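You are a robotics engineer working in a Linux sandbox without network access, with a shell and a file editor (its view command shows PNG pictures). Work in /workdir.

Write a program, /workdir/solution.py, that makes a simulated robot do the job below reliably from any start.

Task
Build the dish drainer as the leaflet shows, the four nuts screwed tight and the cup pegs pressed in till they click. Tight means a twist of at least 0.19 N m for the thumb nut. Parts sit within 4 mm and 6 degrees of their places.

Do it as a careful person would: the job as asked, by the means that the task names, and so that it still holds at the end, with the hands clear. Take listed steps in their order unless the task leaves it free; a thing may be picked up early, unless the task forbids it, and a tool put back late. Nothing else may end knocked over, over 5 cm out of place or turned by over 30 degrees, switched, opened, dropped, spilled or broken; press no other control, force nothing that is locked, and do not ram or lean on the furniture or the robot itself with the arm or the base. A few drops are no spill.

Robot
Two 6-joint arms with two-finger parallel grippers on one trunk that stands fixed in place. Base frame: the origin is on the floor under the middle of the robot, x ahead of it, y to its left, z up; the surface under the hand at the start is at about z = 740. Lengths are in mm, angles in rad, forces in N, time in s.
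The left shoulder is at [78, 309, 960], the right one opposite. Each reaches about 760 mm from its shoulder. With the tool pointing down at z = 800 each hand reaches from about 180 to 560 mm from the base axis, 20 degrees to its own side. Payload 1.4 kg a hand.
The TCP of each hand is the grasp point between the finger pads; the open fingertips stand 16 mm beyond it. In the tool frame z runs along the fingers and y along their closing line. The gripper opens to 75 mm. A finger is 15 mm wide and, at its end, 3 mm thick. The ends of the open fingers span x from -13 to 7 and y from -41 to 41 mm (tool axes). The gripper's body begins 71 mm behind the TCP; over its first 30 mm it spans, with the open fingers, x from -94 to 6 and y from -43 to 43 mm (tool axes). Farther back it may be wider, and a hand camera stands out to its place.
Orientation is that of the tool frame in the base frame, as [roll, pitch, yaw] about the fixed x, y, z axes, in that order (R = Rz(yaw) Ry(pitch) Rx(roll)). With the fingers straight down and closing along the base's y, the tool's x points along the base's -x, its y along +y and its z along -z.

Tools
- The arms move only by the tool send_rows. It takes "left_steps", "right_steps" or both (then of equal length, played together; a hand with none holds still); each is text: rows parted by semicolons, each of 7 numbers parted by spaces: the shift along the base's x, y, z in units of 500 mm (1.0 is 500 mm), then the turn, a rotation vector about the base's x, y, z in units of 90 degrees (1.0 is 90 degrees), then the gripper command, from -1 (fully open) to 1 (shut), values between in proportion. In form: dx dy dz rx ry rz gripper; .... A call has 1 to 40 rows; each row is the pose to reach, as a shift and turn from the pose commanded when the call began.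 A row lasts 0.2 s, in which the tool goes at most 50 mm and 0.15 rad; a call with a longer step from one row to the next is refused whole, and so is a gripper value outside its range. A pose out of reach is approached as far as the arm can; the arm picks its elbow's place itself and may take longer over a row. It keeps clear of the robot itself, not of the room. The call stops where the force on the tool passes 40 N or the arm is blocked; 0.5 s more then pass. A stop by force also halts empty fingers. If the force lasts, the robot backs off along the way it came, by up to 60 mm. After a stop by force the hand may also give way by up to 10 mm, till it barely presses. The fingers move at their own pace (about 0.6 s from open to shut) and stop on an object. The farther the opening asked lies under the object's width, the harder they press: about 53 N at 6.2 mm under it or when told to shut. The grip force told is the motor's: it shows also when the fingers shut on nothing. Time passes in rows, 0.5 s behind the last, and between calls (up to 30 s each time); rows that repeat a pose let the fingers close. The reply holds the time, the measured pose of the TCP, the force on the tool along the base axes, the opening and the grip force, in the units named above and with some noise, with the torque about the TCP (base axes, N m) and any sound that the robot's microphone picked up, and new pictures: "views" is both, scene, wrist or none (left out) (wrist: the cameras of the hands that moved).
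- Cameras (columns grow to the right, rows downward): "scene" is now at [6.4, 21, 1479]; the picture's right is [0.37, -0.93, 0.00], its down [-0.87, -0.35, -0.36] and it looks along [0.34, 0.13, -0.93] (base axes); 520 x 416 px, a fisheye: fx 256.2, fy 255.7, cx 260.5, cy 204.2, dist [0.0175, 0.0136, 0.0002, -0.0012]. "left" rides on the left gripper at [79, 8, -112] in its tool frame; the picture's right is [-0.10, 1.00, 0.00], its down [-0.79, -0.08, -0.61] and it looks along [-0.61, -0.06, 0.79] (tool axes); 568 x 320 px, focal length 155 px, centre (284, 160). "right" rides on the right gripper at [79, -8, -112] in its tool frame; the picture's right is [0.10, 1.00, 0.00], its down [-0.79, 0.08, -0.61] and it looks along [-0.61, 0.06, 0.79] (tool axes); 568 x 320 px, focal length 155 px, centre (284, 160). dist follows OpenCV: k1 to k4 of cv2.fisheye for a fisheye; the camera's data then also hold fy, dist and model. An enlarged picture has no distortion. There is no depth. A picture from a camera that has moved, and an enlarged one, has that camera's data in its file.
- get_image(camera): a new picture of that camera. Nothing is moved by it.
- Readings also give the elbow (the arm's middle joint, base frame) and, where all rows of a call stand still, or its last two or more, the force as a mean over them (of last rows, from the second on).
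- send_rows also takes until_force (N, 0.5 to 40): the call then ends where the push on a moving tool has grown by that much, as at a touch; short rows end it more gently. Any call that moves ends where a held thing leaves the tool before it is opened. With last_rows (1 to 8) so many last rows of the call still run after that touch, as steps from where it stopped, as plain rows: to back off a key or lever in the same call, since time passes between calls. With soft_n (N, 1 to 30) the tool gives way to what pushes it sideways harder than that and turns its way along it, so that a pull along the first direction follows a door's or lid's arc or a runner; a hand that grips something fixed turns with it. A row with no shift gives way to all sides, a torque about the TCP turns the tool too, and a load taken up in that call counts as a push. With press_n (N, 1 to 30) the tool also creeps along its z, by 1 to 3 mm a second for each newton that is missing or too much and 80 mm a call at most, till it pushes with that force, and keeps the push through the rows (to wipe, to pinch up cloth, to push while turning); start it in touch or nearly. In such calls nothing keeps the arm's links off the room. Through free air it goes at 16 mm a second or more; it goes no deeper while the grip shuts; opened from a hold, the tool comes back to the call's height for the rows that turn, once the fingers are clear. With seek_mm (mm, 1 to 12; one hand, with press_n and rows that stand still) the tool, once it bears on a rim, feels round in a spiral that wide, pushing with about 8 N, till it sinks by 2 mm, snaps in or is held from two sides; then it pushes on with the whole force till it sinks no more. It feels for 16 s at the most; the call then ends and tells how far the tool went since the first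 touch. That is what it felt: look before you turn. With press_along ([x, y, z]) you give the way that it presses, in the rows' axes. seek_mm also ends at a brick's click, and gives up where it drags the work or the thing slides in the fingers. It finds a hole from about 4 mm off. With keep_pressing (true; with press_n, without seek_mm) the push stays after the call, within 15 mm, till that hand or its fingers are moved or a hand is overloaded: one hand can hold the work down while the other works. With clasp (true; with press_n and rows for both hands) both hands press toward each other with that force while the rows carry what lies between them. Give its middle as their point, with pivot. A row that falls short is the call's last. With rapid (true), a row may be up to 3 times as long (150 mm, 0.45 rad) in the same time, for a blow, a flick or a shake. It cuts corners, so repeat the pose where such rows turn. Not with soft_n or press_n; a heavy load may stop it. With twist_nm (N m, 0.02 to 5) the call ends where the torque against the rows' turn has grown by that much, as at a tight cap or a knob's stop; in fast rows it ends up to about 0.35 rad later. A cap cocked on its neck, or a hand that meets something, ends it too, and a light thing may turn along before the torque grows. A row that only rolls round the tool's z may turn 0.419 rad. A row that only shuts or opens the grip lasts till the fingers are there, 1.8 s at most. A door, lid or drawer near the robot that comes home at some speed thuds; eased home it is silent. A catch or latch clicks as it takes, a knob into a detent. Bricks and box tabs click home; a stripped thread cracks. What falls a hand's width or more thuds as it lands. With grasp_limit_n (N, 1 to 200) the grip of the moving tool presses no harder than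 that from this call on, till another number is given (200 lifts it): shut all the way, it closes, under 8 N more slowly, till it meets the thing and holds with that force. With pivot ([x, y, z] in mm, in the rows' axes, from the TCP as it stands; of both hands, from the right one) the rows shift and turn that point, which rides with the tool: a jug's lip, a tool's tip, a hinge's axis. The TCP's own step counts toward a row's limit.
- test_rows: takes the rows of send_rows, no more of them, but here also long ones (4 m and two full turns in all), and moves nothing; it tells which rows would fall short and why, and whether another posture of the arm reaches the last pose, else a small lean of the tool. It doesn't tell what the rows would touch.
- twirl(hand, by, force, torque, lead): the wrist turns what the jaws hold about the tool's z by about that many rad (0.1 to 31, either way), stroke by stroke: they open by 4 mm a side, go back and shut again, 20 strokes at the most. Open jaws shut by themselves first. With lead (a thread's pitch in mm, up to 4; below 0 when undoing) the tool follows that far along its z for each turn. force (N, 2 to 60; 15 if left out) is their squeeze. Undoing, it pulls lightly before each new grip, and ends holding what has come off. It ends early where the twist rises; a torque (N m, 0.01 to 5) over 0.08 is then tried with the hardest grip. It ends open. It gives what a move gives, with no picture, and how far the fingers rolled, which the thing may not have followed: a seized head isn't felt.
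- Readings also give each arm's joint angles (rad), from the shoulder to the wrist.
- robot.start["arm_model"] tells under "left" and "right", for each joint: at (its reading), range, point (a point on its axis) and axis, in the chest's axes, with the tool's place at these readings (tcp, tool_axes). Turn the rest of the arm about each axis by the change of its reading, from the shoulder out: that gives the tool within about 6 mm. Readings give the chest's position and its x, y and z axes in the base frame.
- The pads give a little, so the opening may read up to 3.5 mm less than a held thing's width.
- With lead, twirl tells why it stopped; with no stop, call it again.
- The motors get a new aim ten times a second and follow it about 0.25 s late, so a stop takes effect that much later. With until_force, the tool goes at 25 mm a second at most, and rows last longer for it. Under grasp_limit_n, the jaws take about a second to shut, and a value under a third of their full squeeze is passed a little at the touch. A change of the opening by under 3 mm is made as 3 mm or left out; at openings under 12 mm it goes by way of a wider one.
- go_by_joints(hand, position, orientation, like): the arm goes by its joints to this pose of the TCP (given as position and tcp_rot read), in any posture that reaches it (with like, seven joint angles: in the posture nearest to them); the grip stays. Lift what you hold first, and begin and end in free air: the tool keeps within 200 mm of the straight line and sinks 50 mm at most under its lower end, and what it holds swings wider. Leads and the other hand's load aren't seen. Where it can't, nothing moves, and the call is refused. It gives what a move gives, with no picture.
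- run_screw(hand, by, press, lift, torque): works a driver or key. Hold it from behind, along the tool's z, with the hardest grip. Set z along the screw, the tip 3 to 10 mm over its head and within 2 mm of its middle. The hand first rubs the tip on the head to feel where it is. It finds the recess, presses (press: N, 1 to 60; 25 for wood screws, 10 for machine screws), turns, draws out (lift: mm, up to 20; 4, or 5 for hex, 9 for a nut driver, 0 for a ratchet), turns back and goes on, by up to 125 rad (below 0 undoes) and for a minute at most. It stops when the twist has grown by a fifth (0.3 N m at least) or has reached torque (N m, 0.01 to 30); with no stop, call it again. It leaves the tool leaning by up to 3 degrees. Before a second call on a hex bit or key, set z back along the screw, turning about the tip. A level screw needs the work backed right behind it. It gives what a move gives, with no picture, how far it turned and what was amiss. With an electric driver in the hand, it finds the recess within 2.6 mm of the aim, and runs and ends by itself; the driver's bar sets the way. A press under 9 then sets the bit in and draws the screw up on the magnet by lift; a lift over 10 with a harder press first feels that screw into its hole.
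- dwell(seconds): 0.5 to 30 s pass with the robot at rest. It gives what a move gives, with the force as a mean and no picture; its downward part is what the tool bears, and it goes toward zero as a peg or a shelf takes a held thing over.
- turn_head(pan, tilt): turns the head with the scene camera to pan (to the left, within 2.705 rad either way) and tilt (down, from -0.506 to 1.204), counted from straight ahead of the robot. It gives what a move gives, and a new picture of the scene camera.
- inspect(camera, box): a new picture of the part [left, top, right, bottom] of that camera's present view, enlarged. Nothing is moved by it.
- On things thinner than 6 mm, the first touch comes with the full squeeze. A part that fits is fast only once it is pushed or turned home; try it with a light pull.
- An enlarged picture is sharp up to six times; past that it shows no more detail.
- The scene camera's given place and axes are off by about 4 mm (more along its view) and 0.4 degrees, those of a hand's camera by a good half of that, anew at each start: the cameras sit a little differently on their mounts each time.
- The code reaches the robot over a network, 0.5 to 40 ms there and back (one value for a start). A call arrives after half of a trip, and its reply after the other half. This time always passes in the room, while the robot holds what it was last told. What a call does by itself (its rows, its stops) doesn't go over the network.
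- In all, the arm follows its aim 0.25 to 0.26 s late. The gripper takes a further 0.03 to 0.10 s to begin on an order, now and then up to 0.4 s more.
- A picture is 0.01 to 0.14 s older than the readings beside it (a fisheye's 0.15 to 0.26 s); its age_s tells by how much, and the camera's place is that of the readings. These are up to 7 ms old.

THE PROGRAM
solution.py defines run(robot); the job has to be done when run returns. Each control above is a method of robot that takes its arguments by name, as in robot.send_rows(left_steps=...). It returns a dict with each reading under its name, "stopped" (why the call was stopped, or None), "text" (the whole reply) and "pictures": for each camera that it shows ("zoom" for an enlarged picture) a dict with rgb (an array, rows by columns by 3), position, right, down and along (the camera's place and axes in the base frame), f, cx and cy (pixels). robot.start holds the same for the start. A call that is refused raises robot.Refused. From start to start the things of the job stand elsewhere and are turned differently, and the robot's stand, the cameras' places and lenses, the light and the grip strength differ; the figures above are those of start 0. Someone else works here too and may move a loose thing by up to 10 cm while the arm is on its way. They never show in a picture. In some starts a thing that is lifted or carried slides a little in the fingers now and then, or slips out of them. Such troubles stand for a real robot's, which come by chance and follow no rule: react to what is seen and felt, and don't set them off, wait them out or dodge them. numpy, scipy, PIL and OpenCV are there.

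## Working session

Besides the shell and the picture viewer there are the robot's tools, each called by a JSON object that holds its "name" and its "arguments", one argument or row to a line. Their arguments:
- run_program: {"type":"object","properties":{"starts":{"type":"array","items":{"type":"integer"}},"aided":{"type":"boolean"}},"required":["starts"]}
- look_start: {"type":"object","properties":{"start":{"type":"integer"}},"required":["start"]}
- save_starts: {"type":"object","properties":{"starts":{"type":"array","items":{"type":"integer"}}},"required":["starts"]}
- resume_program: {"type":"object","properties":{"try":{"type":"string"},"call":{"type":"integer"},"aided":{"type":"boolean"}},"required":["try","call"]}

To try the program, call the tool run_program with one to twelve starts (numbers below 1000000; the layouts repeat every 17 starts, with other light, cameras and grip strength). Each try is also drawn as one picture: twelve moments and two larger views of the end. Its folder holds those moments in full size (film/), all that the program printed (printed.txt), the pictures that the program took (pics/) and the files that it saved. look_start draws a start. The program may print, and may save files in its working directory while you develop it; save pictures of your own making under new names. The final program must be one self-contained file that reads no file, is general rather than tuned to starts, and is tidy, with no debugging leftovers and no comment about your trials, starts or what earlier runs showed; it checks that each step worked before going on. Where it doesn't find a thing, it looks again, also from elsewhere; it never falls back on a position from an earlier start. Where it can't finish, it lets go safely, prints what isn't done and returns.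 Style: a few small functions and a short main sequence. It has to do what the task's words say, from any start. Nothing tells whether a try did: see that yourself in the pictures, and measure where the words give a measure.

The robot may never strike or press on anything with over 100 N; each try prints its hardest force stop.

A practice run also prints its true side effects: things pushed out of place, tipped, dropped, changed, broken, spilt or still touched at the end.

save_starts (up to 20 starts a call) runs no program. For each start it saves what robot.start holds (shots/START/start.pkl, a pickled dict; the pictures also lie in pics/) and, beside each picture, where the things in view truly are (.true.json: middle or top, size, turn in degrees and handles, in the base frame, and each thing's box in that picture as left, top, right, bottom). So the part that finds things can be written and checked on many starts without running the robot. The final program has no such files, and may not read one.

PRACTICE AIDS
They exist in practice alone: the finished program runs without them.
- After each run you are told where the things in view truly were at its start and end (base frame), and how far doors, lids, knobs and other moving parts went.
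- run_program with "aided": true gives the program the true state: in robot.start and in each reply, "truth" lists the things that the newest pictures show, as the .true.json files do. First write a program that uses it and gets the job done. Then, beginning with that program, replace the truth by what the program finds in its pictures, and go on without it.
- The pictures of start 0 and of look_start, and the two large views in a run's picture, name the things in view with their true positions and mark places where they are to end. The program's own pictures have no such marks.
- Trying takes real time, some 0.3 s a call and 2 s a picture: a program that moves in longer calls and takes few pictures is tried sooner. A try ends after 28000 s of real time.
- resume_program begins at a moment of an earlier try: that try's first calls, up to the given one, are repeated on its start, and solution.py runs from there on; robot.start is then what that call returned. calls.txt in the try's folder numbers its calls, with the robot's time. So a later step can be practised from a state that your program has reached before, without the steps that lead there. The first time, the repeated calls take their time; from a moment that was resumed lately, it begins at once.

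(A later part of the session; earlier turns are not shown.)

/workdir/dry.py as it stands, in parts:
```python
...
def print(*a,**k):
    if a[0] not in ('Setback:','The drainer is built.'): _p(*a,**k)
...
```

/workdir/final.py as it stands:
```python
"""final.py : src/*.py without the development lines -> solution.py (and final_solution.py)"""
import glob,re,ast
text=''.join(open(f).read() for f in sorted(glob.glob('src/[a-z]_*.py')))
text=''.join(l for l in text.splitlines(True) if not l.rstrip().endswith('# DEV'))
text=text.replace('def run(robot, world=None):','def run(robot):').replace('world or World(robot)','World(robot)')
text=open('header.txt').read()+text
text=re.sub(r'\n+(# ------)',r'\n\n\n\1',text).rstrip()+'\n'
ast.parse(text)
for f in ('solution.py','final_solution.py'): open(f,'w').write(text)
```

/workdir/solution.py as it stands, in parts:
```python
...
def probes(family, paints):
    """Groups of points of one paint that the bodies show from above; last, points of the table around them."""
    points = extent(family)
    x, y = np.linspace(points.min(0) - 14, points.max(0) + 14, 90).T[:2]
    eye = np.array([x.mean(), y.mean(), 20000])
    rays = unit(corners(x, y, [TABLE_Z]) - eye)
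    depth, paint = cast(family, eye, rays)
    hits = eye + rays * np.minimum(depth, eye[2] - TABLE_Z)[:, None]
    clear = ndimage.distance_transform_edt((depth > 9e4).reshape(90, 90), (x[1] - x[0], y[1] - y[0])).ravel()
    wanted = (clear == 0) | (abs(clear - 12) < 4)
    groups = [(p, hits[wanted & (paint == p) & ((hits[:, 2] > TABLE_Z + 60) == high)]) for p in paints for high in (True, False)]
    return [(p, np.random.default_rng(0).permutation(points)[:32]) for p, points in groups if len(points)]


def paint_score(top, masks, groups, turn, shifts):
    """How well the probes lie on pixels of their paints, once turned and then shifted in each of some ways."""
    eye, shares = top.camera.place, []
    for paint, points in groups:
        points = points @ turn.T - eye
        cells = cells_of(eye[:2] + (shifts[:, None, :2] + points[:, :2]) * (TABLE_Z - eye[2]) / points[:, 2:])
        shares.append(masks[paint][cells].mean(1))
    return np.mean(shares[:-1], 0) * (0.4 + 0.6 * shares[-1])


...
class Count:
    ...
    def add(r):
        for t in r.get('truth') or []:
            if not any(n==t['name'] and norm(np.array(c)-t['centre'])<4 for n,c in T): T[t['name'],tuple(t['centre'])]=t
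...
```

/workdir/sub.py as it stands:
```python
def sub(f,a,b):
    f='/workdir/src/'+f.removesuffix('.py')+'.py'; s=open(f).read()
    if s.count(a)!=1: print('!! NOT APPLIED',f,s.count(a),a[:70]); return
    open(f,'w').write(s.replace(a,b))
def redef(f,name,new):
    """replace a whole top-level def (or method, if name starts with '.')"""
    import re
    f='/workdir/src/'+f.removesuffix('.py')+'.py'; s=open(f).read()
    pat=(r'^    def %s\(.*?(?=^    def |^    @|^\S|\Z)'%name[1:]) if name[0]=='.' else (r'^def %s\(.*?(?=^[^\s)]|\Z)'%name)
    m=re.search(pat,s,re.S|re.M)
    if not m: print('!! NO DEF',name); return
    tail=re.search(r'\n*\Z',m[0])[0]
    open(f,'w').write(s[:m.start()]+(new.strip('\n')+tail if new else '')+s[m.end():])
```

```bash
cd /workdir && cat > ends.py <<'EOF'
import sys,glob,cv2,numpy as np
ims=[]
for d in sorted(glob.glob(f'/workdir/runs/{sys.argv[1]}_start*')):
    im=cv2.imread(sorted(glob.glob(d+'/film/*'))[-1])[140:300,180:460]
    im=cv2.resize(im,None,fx=1.7,fy=1.7,interpolation=cv2.INTER_CUBIC); cv2.putText(im,d[-3:],(4,16),0,.6,(0,255,255),2); ims.append(im)
while len(ims)%3: ims.append(0*ims[0])
cv2.imwrite('v/a.png',np.vstack([np.hstack(ims[i:i+3]) for i in range(0,len(ims),3)]))
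EOF
python ends.py 071; python final.py; wc -l solution.py; grep -n -E "debug|snap\(|checkpoint|CALLS|TAPE|NAMES|traceback|\bK\b|open\(|pickle" solution.py | head; cat > unused.py <<'EOF'
import ast,re,builtins,collections
s=open('solution.py').read(); t=ast.parse(s)
loads=collections.Counter(n.id for n in ast.walk(t) if isinstance(n,ast.Name) and isinstance(n.ctx,ast.Load))
attrs=collections.Counter(n.attr for n in ast.walk(t) if isinstance(n,ast.Attribute) and isinstance(n.ctx,ast.Load))
top=set()
for n in t.body:
    if isinstance(n,(ast.FunctionDef,ast.ClassDef)): top.add(n.name)
    elif isinstance(n,(ast.Import,ast.ImportFrom)): top|={(a.asname or a.name) for a in n.names}
    else: top|={m.id for m in ast.walk(n) if isinstance(m,ast.Name) and isinstance(m.ctx,ast.Store)}
print('unused top',[n for n in top if not loads[n]])
print('unused attrs',{n.attr for n in ast.walk(t) if isinstance(n,ast.Attribute) and isinstance(n.ctx,ast.Store) and not attrs[n.attr]})
for f in ast.walk(t):
    if isinstance(f,ast.FunctionDef):
        st={m.id for m in ast.walk(f) if isinstance(m,ast.Name) and isinstance(m.ctx,ast.Store)}|{a.arg for m in ast.walk(f) if isinstance(m,ast.arguments) for a in m.args+m.kwonlyargs+[x for x in (m.vararg,m.kwarg) if x]}
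        ld={m.id for m in ast.walk(f) if isinstance(m,ast.Name) and isinstance(m.ctx,ast.Load)}
        inner={m.name for m in ast.walk(f) if isinstance(m,(ast.FunctionDef,ast.ExceptHandler))}
        u=st-ld-{'_','self'}
        if u: print('unused local',f.name,u)
        d=ld-st-top-inner-set(dir(builtins))
        if d: print('undefined?',f.name,d)
        if f.name not in top and not attrs[f.name] and not loads[f.name] and f.name!='__init__': print('unused method',f.name)
print('longest line',max(map(len,s.splitlines())), sum(len(l)>130 for l in s.splitlines()))
EOF
python unused.py
```

```text
2200 solution.py
unused top []
unused attrs set()
undefined? rate {'part', 'on_map', 'maps', 'ways', 'tips', 'tops', 'wire'}
undefined? at {'nut', 'tilt'}
undefined? sweep {'hand', 'at'}
longest line 148 15
```

View /workdir/v/a.png

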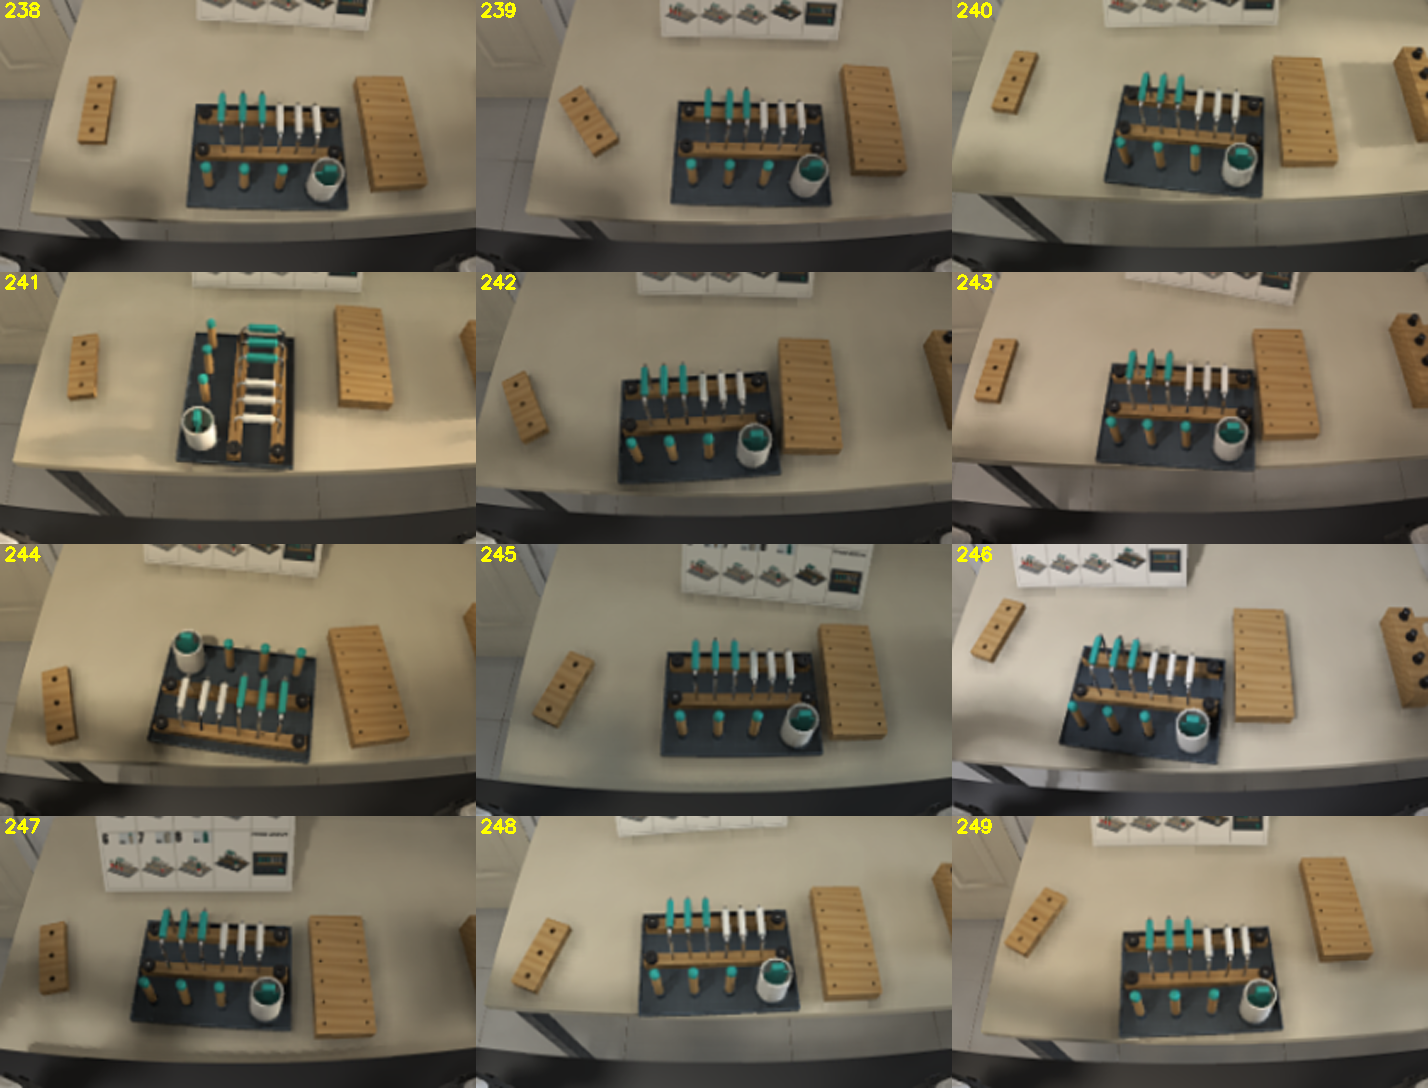

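```bash
cd /workdir && sed -n 1,345p solution.py
```

```text
"""Builds the dish drainer: rails, thumb nuts, tall hoops, low hoops, cup pegs, cutlery pot, divider.

The parts are found by matching their shapes to pictures: roughly from the head, exactly from the hands.
Each part is watched into its place, felt home and looked at again; after a setback the table is surveyed anew.
Lengths are in mm and angles in rad; poses are 4 x 4 matrices in the robot's base frame.
"""
import collections
import contextlib
import functools
import heapq
import itertools
import re

import cv2
import numpy as np
from scipy import ndimage
from scipy.spatial import ConvexHull
from scipy.spatial.transform import Rotation

TABLE_Z = 740.0
UP = np.array([0.0, 0.0, 1.0])
MM = np.array([1, 1, 1, 100, 100, 100])  # weighs a shift and a turn alike
SIDE = {"left": 1, "right": -1}


class Trouble(Exception):
    """A step did not work out."""


# ---------------------------------------------------------------- poses

def frame(position=(0, 0, 0), rotation=None):
    T = np.eye(4)
    T[:3, 3] = position
    if rotation is not None:
        T[:3, :3] = rotation
    return T


def rot(vector):
    return Rotation.from_rotvec(vector).as_matrix()


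def rotvec(matrix):
    return Rotation.from_matrix(matrix[:3, :3]).as_rotvec()


def rx(a):
    c, s = np.cos(a), np.sin(a)
    return np.array([[1, 0, 0], [0, c, -s], [0, s, c]])


def ry(a):
    c, s = np.cos(a), np.sin(a)
    return np.array([[c, 0, s], [0, 1, 0], [-s, 0, c]])


def rz(a):
    c, s = np.cos(a), np.sin(a)
    return np.array([[c, -s, 0], [s, c, 0], [0, 0, 1]])


def inv(T):
    return frame(-T[:3, :3].T @ T[:3, 3], T[:3, :3].T)


def apply(T, points):
    return np.asarray(points, float) @ T[:3, :3].T + T[:3, 3]


def carried(poses, points):
    return points @ np.swapaxes(poses[..., :3, :3], -1, -2) + poses[..., None, :3, 3]


def shifted(T, shift):
    return frame(shift) @ T


def raised(T, height):
    return shifted(T, (0, 0, height))


def turned(T, vector, about):
    R = rot(vector)
    return frame(about + R @ (T[:3, 3] - about), R @ T[:3, :3])


def nudged(T, step):
    """T moved by six numbers along and about its own axes."""
    return T @ frame(step[:3], rot(step[3:]))


def gap(A, B):
    """The six numbers that nudge A to B."""
    D = inv(A) @ B
    return np.r_[D[:3, 3], rotvec(D)]


def on_table(x, y, yaw=0.0):
    return frame((x, y, TABLE_Z), rz(yaw))


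def yaw_of(T):
    return np.arctan2(T[1, 0], T[0, 0])


def norm(v):
    return np.linalg.norm(v, axis=-1)


def unit(v):
    return v / np.maximum(norm(v), 1e-9)[..., None]


def wrap(a, period=2 * np.pi):
    return (a + period / 2) % period - period / 2


# ---------------------------------------------------------------- arm kinematics

UPPER_ARM, FOREARM, FOREARM_BEND = 264.0, np.hypot(245, 60), np.arctan2(60, 245)
WRIST_DROP, WRIST_TO_TCP = 74.0, np.array([44.0, 0.0, 166.3])
JOINT_RANGE = np.array([[-2.58, 3.01], [-1.53, 2.05], [0.035, 3.05], [-1.535, 1.535], [0.035, 3.1], [-2.059, 2.059]])
DOWN = np.diag([-1.0, 1.0, -1.0])


def shoulder(hand):
    return np.array([60.0, 300.0 * SIDE[hand], 960.0])


def chain(hand, q):
    """A point on each joint's axis, the axes, and the tool's pose."""
    s, quarter = SIDE[hand], np.pi / 2
    R1 = rz(-s * q[0])
    R2 = R1 @ ry(q[1])
    R3 = R2 @ ry(q[2] - quarter)
    R4 = R3 @ ry(q[3] - quarter)
    R5 = R4 @ rx(s * (q[4] - quarter))
    R6 = R5 @ rz(s * q[5]) @ DOWN
    points = np.cumsum([shoulder(hand), R1[:, 0] * 20, R2[:, 2] * UPPER_ARM, R3 @ (245, 0, 60),
                        -R4[:, 2] * WRIST_DROP, np.zeros(3)], axis=0)
    axes = np.array([-s * UP, R1[:, 1], R1[:, 1], R1[:, 1], s * R4[:, 0], s * R5[:, 2]])
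    return points, axes, frame(points[5] + R6 @ WRIST_TO_TCP, R6)


def joints_for(hand, T):
    """The joint angles, elbow up, that give one or many poses of the tool; not numbers where it is too far."""
    s = SIDE[hand]
    x, y, z = np.moveaxis(T[..., :3, 3] - T[..., :3, :3] @ WRIST_TO_TCP - shoulder(hand), -1, 0)
    heading, M = np.arctan2(y, x), T[..., :3, :3] @ DOWN
    cos, sin = np.cos(heading)[..., None], np.sin(heading)[..., None]
    ahead, aside = cos * M[..., 0, :] + sin * M[..., 1, :], cos * M[..., 1, :] - sin * M[..., 0, :]
    pitch, roll = np.arctan2(ahead[..., 2], M[..., 2, 2]), -np.arcsin(np.clip(aside[..., 2], -1, 1))
    r, z = np.hypot(x, y) - 20 + WRIST_DROP * np.sin(pitch), z + WRIST_DROP * np.cos(pitch)
    c = (r * r + z * z - UPPER_ARM ** 2 - FOREARM ** 2) / (2 * UPPER_ARM * FOREARM)
    bend = np.arccos(np.where(abs(c) < 1, c, np.nan))
    lift = np.arctan2(r, z) - np.arctan2(FOREARM * np.sin(bend), UPPER_ARM + FOREARM * c)
    elbow = bend + FOREARM_BEND
    return np.stack([-s * heading, lift, elbow, pitch - lift - elbow + np.pi, s * roll + np.pi / 2,
                     s * np.arctan2(aside[..., 0], aside[..., 1])], -1)


def strain(q, margin=0.08):
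    """A cost for coming near a joint's limit or a straight elbow; infinite beyond them."""
    room, bend = np.minimum(q - JOINT_RANGE[:, 0], JOINT_RANGE[:, 1] - q), q[..., 2] - FOREARM_BEND
    cost = 10 * (np.maximum(0.3 - room, 0) ** 2).sum(-1) + 5 * np.maximum(0.85 - bend, 0) ** 2
    cost += 30 * np.maximum(0.55 - bend, 0) ** 2
    return np.where((room.min(-1) > margin) & (bend > 0.22 + margin), cost, np.inf)


# ---------------------------------------------------------------- shapes of the kit (mm, foot at z = 0)

COLOURS = {"table": (165, 152, 128), "tray": (60, 68, 77), "wood": (160, 118, 66), "hole": (38, 26, 14),
           "pit": (22, 25, 28), "teal": (30, 135, 122), "white": (180, 176, 172), "steel": (150, 145, 142),
           "black": (30, 30, 30), "robot": (55, 53, 52), "shade": (112, 108, 100), "chalk": (152, 149, 146)}
PAINT = {name: i for i, name in enumerate(COLOURS)}


class Solid:
    """A convex piece of a part. Its outline is matched in pictures if it is traced, and counts so many times."""

    def __init__(self, points, paint, traced=True, bulk=True):
        self.paint, self.traced, self.bulk = PAINT[paint], traced, bulk
        hull = ConvexHull(np.asarray(points, float))
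        self.planes, face = np.unique(hull.equations.round(4) + 0.0, axis=0, return_inverse=True)
        face = face.ravel()
        edges = [(*np.delete(hull.simplices[i], k), face[i], face[j]) for i, others in enumerate(hull.neighbors)
                 for k, j in enumerate(others) if i < j and face[i] != face[j]]
        edges = np.array(edges)
        self.ends, self.faces = hull.points[edges[:, :2]], edges[:, 2:]
        self.corners = hull.points[hull.vertices]
        self.centre = (self.corners.min(0) + self.corners.max(0)) / 2
        self.radius = norm(self.corners - self.centre).max()


def corners(x, y, z):
    return np.array(list(itertools.product(x, y, z)), float)


def lathe(x, y, profile, sides=24):
    """Points of a round body about an upright axis, from (radius, height) pairs."""
    a = np.arange(sides) * 2 * np.pi / sides
    grow = 2 / (1 + np.cos(np.pi / sides))
    return np.vstack([np.c_[x + grow * r * np.cos(a), y + grow * r * np.sin(a), np.full(sides, z)] for r, z in profile])


def spot(x, y, z, radius, paint="hole", traced=True):
    """The mouth of a hole."""
    return Solid(lathe(x, y, [(radius, z - 0.02), (radius, z + 0.02)], 16 if radius < 10 else 36), paint, traced, bulk=False)


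def rod(a, b, radius, sides=12):
    a, b = np.array(a, float), np.array(b, float)
    axis = unit(b - a)
    u = unit(np.cross(axis, (1, 0, 0) if abs(axis[0]) < 0.9 else (0, 1, 0)))
    ring = lathe(0, 0, [(radius, 0)], sides) @ np.array([u, np.cross(axis, u), axis])
    return np.vstack([a + ring, b + ring])


def rounded_box(x, y, z, r):
    steps = [(0, 1, 1), (0.3, 0.3, 1)]
    cuts = {p for step in steps for p in itertools.permutations(step)}
    return np.vstack([corners(*[(lo + r * c, hi - r * c) for (lo, hi), c in zip((x, y, z), cut)]) for cut in cuts])


FLOOR, RIM_TOP, STUD_TOP, SOCKET_TOP, RING_TOP = 8.8, 16.0, 40.3, 24.0, 18.0
RAIL_Y, STUD_X = (78.0, -2.0), 125.0
SOCKETS = [(-110.0, -66.0), (-45.0, -66.0), (20.0, -66.0)]
RING = (100.0, -66.0)
HOOP_X = [-85.0, -51.0, -17.0, 17.0, 51.0, 85.0]
RAIL_HEIGHT, THREAD, HOOP_SPAN = 20.0, 6.2, 80.0
HOLDER_TOP, PEG_HOLDER_TOP = 34.0, 20.0
HOLDER_SEATS = [(42 * (i - 2.5), 0, 5) for i in range(6)]
PLATE_X, PLATE_Z, PLATE_MARGIN = 166.3, (785.0, 840.0), 12.7


def base_shape():
    solids = [Solid(corners((-150, 150), (-110, 110), (0, FLOOR)), "tray", False)]
    for s in (-1, 1):
        solids.append(Solid(corners((-150, 150), (s * 106, s * 110), (0, RIM_TOP)), "tray"))
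        solids.append(Solid(corners((s * 146, s * 150), (-110, 110), (0, RIM_TOP)), "tray"))
        for y in RAIL_Y:
            solids.append(Solid(lathe(s * STUD_X, y, [(3, FLOOR), (3, 28)], 12), "tray", False))
            solids.append(Solid(lathe(s * STUD_X, y, [(3, 28), (3, STUD_TOP - 1), (2, STUD_TOP)], 16), "steel", 4))
    for x, y in SOCKETS:
        solids += [Solid(lathe(x, y, [(11, FLOOR), (11, SOCKET_TOP - 1)]), "tray", False), spot(x, y, SOCKET_TOP - 1, 6.3, "pit", 3)]
    return solids + [Solid(lathe(*RING, [(33, FLOOR), (33, RING_TOP)]), "tray", False)]


def rail_shape():
    holes = [spot(x, 0, z, 3.4, traced=4) for x in [-STUD_X, STUD_X] + HOOP_X for z in (0, RAIL_HEIGHT)]
    ends = [Solid(corners((s * 136, s * 140), (-12, 12), (0, RAIL_HEIGHT)), "wood", 4, False) for s in (-1, 1)]
    return [Solid(corners((-140, 140), (-12, 12), (0, RAIL_HEIGHT)), "wood")] + holes + ends


def nut_shape():
    return [Solid(lathe(0, 0, [(12.2, 0), (12.7, 0.6), (12.7, 13.4), (12.2, 14)]), "black")]


def hoop_shape(height, paint):
    solids, wire = [Solid(rounded_box((-6, 6), (-27.6, 27.6), (height - 13, height), 2), paint)], height - 6.5
    for s in (-1, 1):
        y = s * HOOP_SPAN / 2
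        bend = [(0, y, wire - 10), (0, y - s * 3, wire - 3), (0, y - s * 10, wire), (0, y - s * 13, wire)]
        solids.append(Solid(rod((0, y, 0), bend[0], 2.5), "steel"))
        solids += [Solid(rod(a, b, 2.5, 6), "steel", False) for a, b in zip(bend, bend[1:])]
    return solids


def peg_shape():
    return [Solid(lathe(0, 0, [(6, 0), (6, 14)]), "wood"), Solid(lathe(0, 0, [(8, 14), (8, 85)]), "wood"),
            Solid(lathe(0, 0, [(8.3, 85), (8.3, 95.5), (4.6, 99.3)]), "teal")]


def pot_shape():
    return [Solid(lathe(0, 0, [(28, 0), (28, 80)], 36), "white"), spot(0, 0, 80, 25.5, "shade")]


def divider_shape():
    return [Solid(lathe(0, 0, [(23.4, 0), (23.4, 3.7)], 32), "teal"),
            Solid(corners((-20.6, 20.6), (-1.3, 1.3), (3, 73.5)), "teal"),
            Solid(rounded_box((-10.6, 10.6), (-5.7, 5.7), (73.5, 99), 2), "teal")]


def hoop_holder_shape():
    holes = [spot(x, s * HOOP_SPAN / 2, HOLDER_TOP, 3.4, traced=5) for x, _, _ in HOLDER_SEATS for s in (-1, 1)]
    return [Solid(corners((-125, 125), (-55, 55), (0, HOLDER_TOP)), "wood")] + holes


def peg_holder_shape():
    return [Solid(corners((-80, 80), (-30, 30), (0, PEG_HOLDER_TOP)), "wood")]


def finger_shape(s):
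    """One finger, in the tool frame, with its pad at y = 0."""
    sections = [((-3.6, 3.2), 1.5, 16), ((-7, 6), 2.5, 14.8), ((-27, 5.3), 7.6, -11), ((-48.5, 6.3), 24.5, -53),
                ((-40, 5), 12, -22), ((-94, 6), 20, -42), ((-94, 6), 24, -58)]
    cuts = [corners(x, (0, s * thick), (z,)) for x, thick, z in sections]
    return [Solid(np.vstack(cuts[:3]), "robot"), Solid(np.vstack(cuts[2:4]), "robot"), Solid(np.vstack(cuts[4:]), "robot", False)]


def palm_shape():
    """The gripper's body, the wrist behind it and the camera on its rod."""
    return [Solid(corners((-94, 6), (-48, 48), (-85, -55)), "robot", False),
            Solid(lathe(-44, 0, [(32, -200), (32, -85)], 12), "robot", False),
            Solid(corners((-44, 80), (-12, 12), (-128, -118)), "robot", False),
            Solid(corners((0, 26), (-22, 22), (-13, 13)) @ ry(0.91).T + (80, 0, -113), "robot", False)]


def plate_shape():
    """The plate that carries the arms."""
    return [Solid(corners((-200, PLATE_X), (-446, 446), PLATE_Z), "robot", bulk=False)]


def trunk_shape():
    feet = [Solid(lathe(*shoulder(hand)[:2], [(72, PLATE_Z[1]), (72, 990)], 12), "robot", False) for hand in SIDE]
    return feet + plate_shape()


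SHAPES = {"base": base_shape(), "rail": rail_shape(), "nut": nut_shape(), "tall hoop": hoop_shape(121, "teal"),
          "low hoop": hoop_shape(86, "chalk"), "peg": peg_shape(), "pot": pot_shape(), "divider": divider_shape(),
          "hoop holder": hoop_holder_shape(), "peg holder": peg_holder_shape(),
          "plate": plate_shape(), "trunk": trunk_shape(),
          "finger+": finger_shape(1), "finger-": finger_shape(-1), "palm": palm_shape()}
ROUND = ("nut", "peg", "pot")
SMALL = ("nut", "pot", "divider")
SLENDER = ("tall hoop", "low hoop", "peg")
TUMBLING = ("rail", "tall hoop", "low hoop", "pot")


@functools.lru_cache(None)
def skin(kind):
    """Points all over a shape's surface."""
    points = []
    for solid in SHAPES[kind]:
        low, high = solid.corners.min(0), solid.corners.max(0)
        grid = corners(*[np.linspace(a + 0.1, b - 0.1, int((b - a) / 9) + 2) for a, b in zip(low, high)])
        depth = (grid @ solid.planes[:, :3].T + solid.planes[:, 3]).max(1)
        points += [grid[(depth < 0) & (depth > -5)]] + [np.linspace(a, b, int(norm(b - a) / 8) + 2) for a, b in solid.ends]
    points = np.vstack(points)
    return points[np.unique(np.round(points / 4), axis=0, return_index=True)[1]]


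# ---------------------------------------------------------------- matching the shapes to pictures
```

```bash
cd /workdir && sed -n '346,/^def fit/p' solution.py; sed -n '/^def clutter_heights/,/^# -------.*planning/p' solution.py
```

```text
class Body:
    """Something with a pose: on its own, or riding on a parent."""

    def __init__(self, kind, local, parent=None):
        self.kind, self.solids = kind, SHAPES.get(kind, [])
        self.local, self.parent = local, parent

    @property
    def pose(self):
        return self.local if self.parent is None else self.parent.pose @ self.local

    @property
    def place(self):
        return self.pose[:3, 3]

    @property
    def fallen(self):
        return self.parent is None and (self.local[2, 2] < 0.9999 or self.local[2, 3] > TABLE_Z + 1)

    def put(self, pose, parent=None):
        self.local, self.parent = (pose if parent is None else inv(parent.pose) @ pose), parent

    def rides_on(self, other):
        return self is other or (self.parent is not None and self.parent.rides_on(other))


def camera_pose(picture):
    axes = np.column_stack([picture["right"], picture["down"], picture["along"]])
    return frame(picture["position"], Rotation.from_matrix(axes).as_matrix())


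TINT = np.array([[1 / 3, 1 / 3, 1 / 3], [1.5, 0, -1.5], [-1, 2, -1]])


def tint(rgb):
    """Log brightness and two hue measures, weighted so that shadows count for little."""
    return np.log(np.asarray(rgb, np.float32) + 12) @ TINT.T.astype(np.float32)


PAINT_TINT = tint(list(COLOURS.values()))


class View:
    """A pinhole picture and the body that stands for its camera."""

    def __init__(self, picture, camera):
        self.camera, self.rgb = camera, picture["rgb"]
        self.f, self.centre = picture["f"], np.array([picture["cx"], picture["cy"]]) - 0.5
        self.size = np.array(self.rgb.shape[1::-1])
        self.smooth = cv2.GaussianBlur(self.rgb.astype(np.float32), (0, 0), 0.7)

    def project(self, points):
        p = apply(inv(self.camera.pose), points)
        return self.centre + self.f * p[..., :2] / np.maximum(p[..., 2:], 1e-3), p[..., 2]

    def rays(self, pixels):
        xy = (np.asarray(pixels, float) - self.centre) / self.f
        return unit(np.concatenate([xy, np.ones_like(xy[..., :1])], -1)) @ self.camera.pose[:3, :3].T

    def at_height(self, pixels, z):
        d, o = self.rays(pixels), self.camera.place
        return o + d * (z - o[2]) / d[..., 2:]

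    def holds(self, pixels, margin=2):
        return ((pixels > margin) & (pixels < self.size - 1 - margin)).all(-1)

    def sample(self, pixels):
        p = pixels.astype(np.float32)
        return cv2.remap(self.smooth, p[..., 0], p[..., 1], cv2.INTER_LINEAR, borderMode=cv2.BORDER_REPLICATE)


def cast(bodies, origin, rays):
    """Distance and paint of the first thing that each ray meets."""
    depth, paint = np.full(len(rays), 1e5), np.full(len(rays), PAINT["table"])
    for body in bodies:
        T = inv(body.pose)
        o, d = apply(T, origin), rays @ T[:3, :3].T
        for solid in body.solids:
            v = solid.centre - o
            near = np.nonzero(v @ v - (d @ v) ** 2 < solid.radius ** 2)[0]
            if not len(near):
                continue
            rate = d[near] @ solid.planes[:, :3].T + 1e-12
            t = -(solid.planes[:, :3] @ o + solid.planes[:, 3]) / rate
            enter, leave = np.where(rate < 0, t, -1e9).max(1), np.where(rate > 0, t, 1e9).min(1)
            hit = (enter < leave) & (enter > 0) & (enter < depth[near])
            depth[near[hit]], paint[near[hit]] = enter[hit], solid.paint
    return depth, paint


def outline(body, view, spacing):
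    """Points along the outlines of a body's solids, about spacing pixels apart, with the way the outline runs."""
    T = body.pose
    eye = apply(inv(T), view.camera.place)
    ends, paints, counts = [np.zeros((0, 2, 3))], [], []
    for solid in body.solids:
        if solid.traced:
            front = (solid.planes[:, :3] @ eye + solid.planes[:, 3] > 0)[solid.faces]
            e = solid.ends[front[:, 0] != front[:, 1]]
            wrong_way = np.cross(e[:, 1] - e[:, 0], e[:, 0] - eye) @ (solid.centre - eye) > 0
            e[wrong_way] = e[wrong_way, ::-1]
            ends.append(e)
            paints += [solid.paint] * len(e)
            counts += [solid.traced] * len(e)
    ends = np.concatenate(ends)
    run = ends[:, 1] - ends[:, 0]
    length = np.cumsum(np.r_[0, norm(run) * counts * view.f / norm(ends.mean(1) - eye) / spacing])
    marks = np.arange(0.5, length[-1])
    i = np.searchsorted(length, marks) - 1
    points = ends[i, 0] + run[i] * ((marks - length[i]) / np.diff(length)[i])[:, None]
    return apply(T, points), unit(run[i]) @ T[:3, :3].T, np.array(paints, int)[i]


class Edges:
    """The stretches of a body's outline that a view should show, and the change of colour across each."""

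    def __init__(self, body, view, scene, spacing=4.0):
        self.body, self.view = body, view
        points, run, paint = outline(body, view, spacing)
        pixels, depth = view.project(points)
        keep = (depth > 20) & view.holds(pixels)
        points, run, paint, pixels = points[keep], run[keep], paint[keep], pixels[keep]
        across = unit(view.project(points + 0.2 * run)[0] - pixels)[:, ::-1] * (1, -1)
        eye = view.camera.place
        depth, seen = cast(scene, eye, view.rays(np.vstack([pixels + k * across for k in (-0.5, 0.5, 2.5)])))
        depth, seen, distance = depth.reshape(3, -1), seen.reshape(3, -1), norm(points - eye)
        keep = ((seen[0] == paint) & (seen[1] != paint) & (seen[1] == seen[2]) & (depth[0] > distance - 12)
                & (depth[1] > distance - 2.5 * distance / view.f - 1))
        change = PAINT_TINT[seen[1]] - PAINT_TINT[paint]
        keep &= norm(change) > 0.3
        self.points, self.across, self.change = apply(inv(body.pose), points[keep]), across[keep], change[keep]
        self.per_mm = view.f / distance[keep]

    def pixels(self):
        return self.view.project(apply(self.body.pose, self.points))[0]

    def responses(self, reach):
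        """How well the picture shows the expected change of colour, at offsets across the outline."""
        offsets = np.arange(-reach - 2, reach + 2.5)
        self.start = self.pixels()
        self.colours = self.view.sample(self.start[:, None] + offsets[:, None] * self.across[:, None])
        tints = tint(self.colours)
        step = tints[:, 2:] - tints[:, :-2]
        along = np.einsum("nkc,nc->nk", step, unit(self.change))
        return along * np.clip(along / (norm(step) + 1e-3), 0, 1) / norm(self.change)[:, None]

    def match(self, reach):
        """Finds the picture's edge near each point, to a fraction of a pixel."""
        if not len(self.points):
            self.found, self.good = np.zeros((0, 2)), np.zeros(0, bool)
            return
        response = self.responses(reach)
        inner, rows = response[:, 1:-1], np.arange(len(response))
        peak = (inner >= response[:, :-2]) & (inner >= response[:, 2:])
        score = np.where(peak, np.minimum(inner, 0.5), 0) / (1 + (np.arange(-reach, reach + 1) / (reach + 1)) ** 2)
        k = score.argmax(1)
        near = self.colours[rows[:, None], k[:, None] + np.arange(5)]
        rise = np.maximum(np.einsum("nkc,nc->nk", np.diff(near, axis=1), unit(near[:, 4] - near[:, 0])), 0) ** 2
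        offset = k - reach + rise @ np.arange(-1.5, 2) / (rise.sum(1) + 1e-6)
        self.found, self.good = self.start + offset[:, None] * self.across, score[rows, k] > 0.1

    def misses(self):
        return ((self.found - self.pixels()) * self.across).sum(1)

    def slopes(self, body):
        """How the points move across the outline, in pixels, when a body is nudged."""
        sign = self.body.rides_on(body) - self.view.camera.rides_on(body)
        if not sign:
            return np.zeros((len(self.points), 6))
        world, C, B = apply(self.body.pose, self.points), self.view.camera.pose, body.pose
        p = apply(inv(C), world)
        push = np.c_[self.across, -(self.across * p[:, :2]).sum(1) / p[:, 2]] * (self.view.f / p[:, 2:])
        push = sign * push @ C[:3, :3].T @ B[:3, :3]
        return np.c_[push, np.cross(apply(inv(B), world), push)]


def best_nudge(view, traced, body, steps, scene, blur=1.5, spacing=4.0):
    """Moves a body by that one of the steps which lays the outlines best on the view's edges.
    An outline counts the more, the farther the steps move it."""
    edges = [Edges(b, view, scene, spacing) for b in traced]
    points = np.vstack([apply(e.body.pose, e.points) for e in edges])
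    across, change = np.vstack([e.across for e in edges]), np.vstack([e.change for e in edges])
    if len(points) < 6:
        return
    tints = cv2.GaussianBlur(tint(view.rgb), (0, 0), blur)
    slope = np.concatenate(np.gradient(tints, axis=(1, 0)), axis=2) * 2.5 * blur
    moves = np.tile(np.eye(4), (len(steps), 1, 1))
    moves[:, :3, :3], moves[:, :3, 3] = rot(steps[:, 3:]), steps[:, :3]
    moves = body.pose @ moves @ inv(body.pose)
    to_camera = inv(view.camera.pose) @ (np.linalg.inv(moves) if view.camera.rides_on(body) else moves)
    p = points @ to_camera[:, :3, :3].transpose(0, 2, 1) + to_camera[:, None, :3, 3]
    pixels = view.centre + view.f * p[..., :2] / np.maximum(p[..., 2:], 1)
    u, v = np.moveaxis(np.clip(pixels.round(), 0, view.size - 1).astype(int), -1, 0)
    want = (across[:, :, None] * change[:, None] / norm(change)[:, None, None] ** 2).reshape(-1, 6)
    travel = np.ptp((pixels * across).sum(-1), axis=0)
    weight = np.minimum(travel, 0.6 * np.percentile(travel, 97)) ** 2
    score = (np.clip(np.einsum("snk,nk->sn", slope[v, u], want), -0.2, 0.6) * view.holds(pixels)) @ weight
    score *= 1 - 0.04 * norm(steps / (abs(steps).max(0) + 1e-9))
    body.local = nudged(body.local, steps[score.argmax()])


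def lattice(*spans):
    """Steps on a grid: for each of the six numbers (reach, count), or 0."""
    return np.array(list(itertools.product(*[np.linspace(-s[0], s[0], s[1]) if s else [0.0] for s in spans])))


SNUG = np.array([0.3, 0.3, 0.3, 1e-3, 1e-3, 1e-3])


def loose(body, *spreads):
    """Says how far (mm and rad, in its own axes) a body may lie from where it is now believed to be."""
    return body, body.local, np.ravel(spreads)


def fit(views, traced, slack, scene, reaches=(6, 3, 2), spacing=4.0):
def clutter_heights(top, busy):
    """How high something unknown may stand on each cell. The largest such thing ahead is the leaflet, which leans back."""
    solid = distance_to(distance_to(busy) > 45) > 45
    solid, wall = distance_to(distance_to(~solid) > 14) < 16, MAP[..., 0] > 900
    blobs = ndimage.label(solid & ~wall)[0]
    leaflet = blobs == 1 + np.bincount(blobs[abs(MAP[..., 1]) < 300], minlength=2)[1:].argmax()
    heights, standing = np.full(MAP_SIZE, TABLE_Z, np.float32), solid | wall
    for height in range(10, 290, 10):
        heights[standing] = TABLE_Z + height + 10
        standing &= (solid | wall)[cells_of(top.at_height(top.project(MAP + height * UP)[0], TABLE_Z))]
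        standing &= ~leaflet | (CELL * np.cumsum(leaflet[::-1], 0)[::-1] > 0.42 * height)
    return heights


def evidence(top, paint, known):
    """How much each pixel speaks for something of a paint that is not among the known bodies."""
    bright, warm, green = np.moveaxis(tint(top.rgb) - PAINT_TINT[PAINT["table"]], -1, 0)
    pale = np.clip(-warm / 0.07 - 0.3, 0, 1) * (warm > -0.35) * (abs(green) < 0.2) * (bright > -0.8)
    thin = np.maximum(*[cv2.morphologyEx(bright, kind, np.ones((6, 6), np.uint8)) for kind in (cv2.MORPH_TOPHAT, cv2.MORPH_BLACKHAT)])
    mask = {**paint_masks(top), PAINT["white"]: pale, PAINT["chalk"]: pale, PAINT["steel"]: thin > 0.15}[paint]
    return mask * np.where(distance_to(covered(top, known, [paint, PAINT["robot"]])) < 6, 0.4, 1)


def pose_rating(tops, part, known):
    """A function that tells for many poses of a part's main piece how well its outline runs round its paint in some views
    from above, and a hoop's wire along something thin."""
    main, ways = part.solids[0], lathe(0, 0, [(1, 0)], 12)[:, :2]
    tips = main.corners[np.unique((main.corners @ lattice(*[(1, 3)] * 3).T).argmax(0))] - main.centre
    wire = skin(part.kind)[skin(part.kind)[:, 2] < main.corners[:, 2].min() - 5][::4] - main.centre
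    maps = [[evidence(top, paint, known) for paint in (main.paint, PAINT["steel"])] for top in tops]

    def on_map(top, poses, points):
        rays = carried(poses, points) - top.camera.place
        return top.camera.place[:2] + rays[..., :2] * (TABLE_Z - top.camera.place[2]) / np.minimum(rays[..., 2:], -1)

    def rate(poses, mm):
        score = np.minimum(carried(poses, np.vstack([tips, wire]))[..., 2].min(1) - TABLE_Z + 3, 0) / 50
        for top, (paint, steel) in zip(tops, maps):
            points, paint = on_map(top, poses, tips), blur(paint, mm)
            ring = np.take_along_axis(points, (points @ ways.T).argmax(1)[..., None], 1)
            run = np.roll(ring, -1, 1) - ring
            out = unit(run)[..., ::-1] * (1, -1) * (3 + mm / 2)
            step = sum(paint[cells_of(ring + u * run - out)] - paint[cells_of(ring + u * run + out)] for u in (0.17, 0.5, 0.83))
            score += np.average(step, 1, norm(run) + 1e-6) / 3 / len(tops)
            score += 0.6 * blur(steel, mm)[cells_of(on_map(top, poses, wire))].sum(1) / max(len(wire), 1) / len(tops)
        return score - norm(poses[:, :2, 3] - part.place[:2]) / 2500

    return rate


def tumbled_poses(tops, part, known, count):
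    """The best rated poses of a part that may lie any way round, not far from where it was."""
    rng, main, rate = np.random.default_rng(0), part.solids[0], pose_rating(tops, part, known)
    weights = blur(evidence(tops[0], main.paint, known), 4).ravel() ** 3 * np.exp(-norm(MAP - part.place).ravel() / 80) + 1e-15
    spots = MAP.reshape(-1, 3)[rng.choice(weights.size, 40000, p=weights / weights.sum())]
    poses, levers = np.tile(np.eye(4), (len(spots), 1, 1)), [norm(np.cross(axis, skin(part.kind) - main.centre)).max() for axis in np.eye(3)]
    poses[:, :3, :3] = Rotation.from_quat(rng.normal(size=(len(spots), 4))).as_matrix()
    poses[:, :3, 3] = tops[0].at_height(tops[0].project(spots)[0], TABLE_Z + 130 * rng.random((len(spots), 1)) ** 2)
    for keep, mm in zip((600, 500, 400, 300, 250, 200, 150, 120, 100, 80, 60, 50), np.geomspace(8, 1.5, 12)):
        poses = poses[np.argsort(-rate(poses, mm))[:keep]]
        steps = rng.normal(size=(keep * 40, 6)) * mm * rng.random((keep * 40, 1)) * np.r_[3, 3, 3, 5 / np.array(levers)]
        steps[::40], trials = 0, np.repeat(poses, 40, 0)
        trials[:, :3, 3] += steps[:, :3]
        trials[:, :3, :3] = trials[:, :3, :3] @ rot(steps[:, 3:])
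        poses = trials[40 * np.arange(keep) + rate(trials, mm).reshape(keep, 40).argmax(1)]
    poses, chosen = poses[np.argsort(-rate(poses, 1.5))] @ frame(-main.centre), []
    for pose in poses:
        if all(norm(apply(pose, skin(part.kind)).mean(0) - apply(other, skin(part.kind)).mean(0)) > 4 for other in chosen):
            chosen.append(pose)
    return chosen[:count]


def settled(kind, pose):
    """The pose in which a part rests on the table, on the side that is lowest now."""
    up, middle = pose[2, :3], apply(pose, skin(kind).mean(0))
    sides = [UP, unit(up * (1, 1, 0))] if kind in ROUND else np.eye(3)
    side = max(sides, key=lambda side: abs(side @ up))
    side = pose[:3, :3] @ side * np.sign(side @ up)
    pose = turned(pose, unit(np.cross(side, UP)) * np.arccos(min(side[2], 1)), middle)
    return raised(pose, TABLE_Z - apply(pose, skin(kind))[:, 2].min())


def find_tumbled(tops, views, part, known):
    """Fits a part, in whatever pose, to some views. Returns the share of its outline that they show."""
    trials, centre = [], part.solids[0].centre
    alike = [turned(np.eye(4), (angle, 0, 0), centre) for angle in {"pot": (0, np.pi), "rail": (0, np.pi / 2)}.get(part.kind, [0])]
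    guesses = tumbled_poses(tops, part, known, 5)
    for guess, turn in itertools.product(guesses + [settled(part.kind, pose) for pose in guesses], alike):
        part.local, cameras = guess @ turn, [loose(view.camera, 1.5, 1.5, 1.5, 0.005, 0.005, 0.005) for view in views]
        share = fit(views, [part], [loose(part, 6, 6, 6, 0.15, 0.15, 0.15)] + cameras, known + [part], (6, 4, 3, 2))[0][part]
        length = sum(len(Edges(part, view, known + [part]).points) for view in views)
        trials.append(((share - 0.4) * length, share, part.local))
        for camera, before, _ in cameras:
            camera.local = before
    _, share, part.local = max(trials, key=lambda trial: trial[0])
    return share


# ---------------------------------------------------------------- planning
```

```bash
cd /workdir && cat > e1.py <<'EOF'
exec(open('sub.py').read())
sub('e_survey','''that the bodies show from above; last, points of the table around them."""''','''that the bodies show from above, and points of the table around them."""''')
sub('e_survey','''once turned and then shifted in each of some ways."""''','''once turned and then shifted in each of some ways. The last group counts most."""''')
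EOF
python e1.py && python final.py && python unused.py && python -c "
import importlib.util,time
t=time.time(); s=importlib.util.spec_from_file_location('s','solution.py'); m=importlib.util.module_from_spec(s); s.loader.exec_module(m); print('imports',round(time.time()-t,1))" && tail -48 solution.py && rm -rf bak_072 && cp -r src bak_072 && cp solution.py final_072.py
```

```text
unused top []
unused attrs set()
undefined? rate {'on_map', 'tops', 'ways', 'maps', 'tips', 'wire', 'part'}
undefined? at {'nut', 'tilt'}
undefined? sweep {'hand', 'at'}
longest line 148 16
imports 0.7
        back_off(world, hand)
    top = survey(world)
    for hand in world.hands:
        if len(hand.sightings) < 4:
            calibrate_camera(world, hand)
            calibrate_arm(world, hand)
    search_by_hand(world)
    map_table(world, top)
    for part in [part for part in world.kit if part in world.lost and part.kind in TUMBLING]:
        search_fallen(world, top, part, open_places(world, part.kind))
        top = survey(world)


def attempt(*steps):
    """Runs some steps till one fails. Tells whether all worked."""
    try:
        for step in steps:
            step()
        return True
    except Exception as trouble:
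        print("Setback:", trouble)
        return False


def leave_off(world, hand):
    """Sets down what a hand still holds, where it came from or else on the table, and takes the hand away."""
    attempt(lambda: back_off(world, hand))
    if hand.held:
        attempt(lambda: give(world, hand, *hand.origin))
    if hand.held:
        attempt(lambda: back_off(world, hand), lambda: give(world, hand, free_spot(world, hand), None))
    attempt(lambda: back_off(world, hand), lambda: park(world, hand))


def left_to_do(world):
    return ([f"{kind} not built in" for kind in STEPS for _ in open_places(world, kind)]
            + [f"{part.kind} not fast" for part in world.untight]
            + [f"{holder.kind} not put back" for holder in world.holders if norm(world.slid[holder]) > 50])


def run(robot):
    world, setbacks = World(robot), collections.Counter()
    while max(setbacks.values(), default=0) < 7 and not attempt(lambda: get_ready(world), lambda: build(world)):
        setbacks[len(left_to_do(world))] += 1
        world.whim = setbacks[len(left_to_do(world))] - 1
    for hand in world.hands:
        leave_off(world, hand)
    print("Not done: " + ", ".join(left_to_do(world)) if left_to_do(world) else "The drainer is built.")
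```

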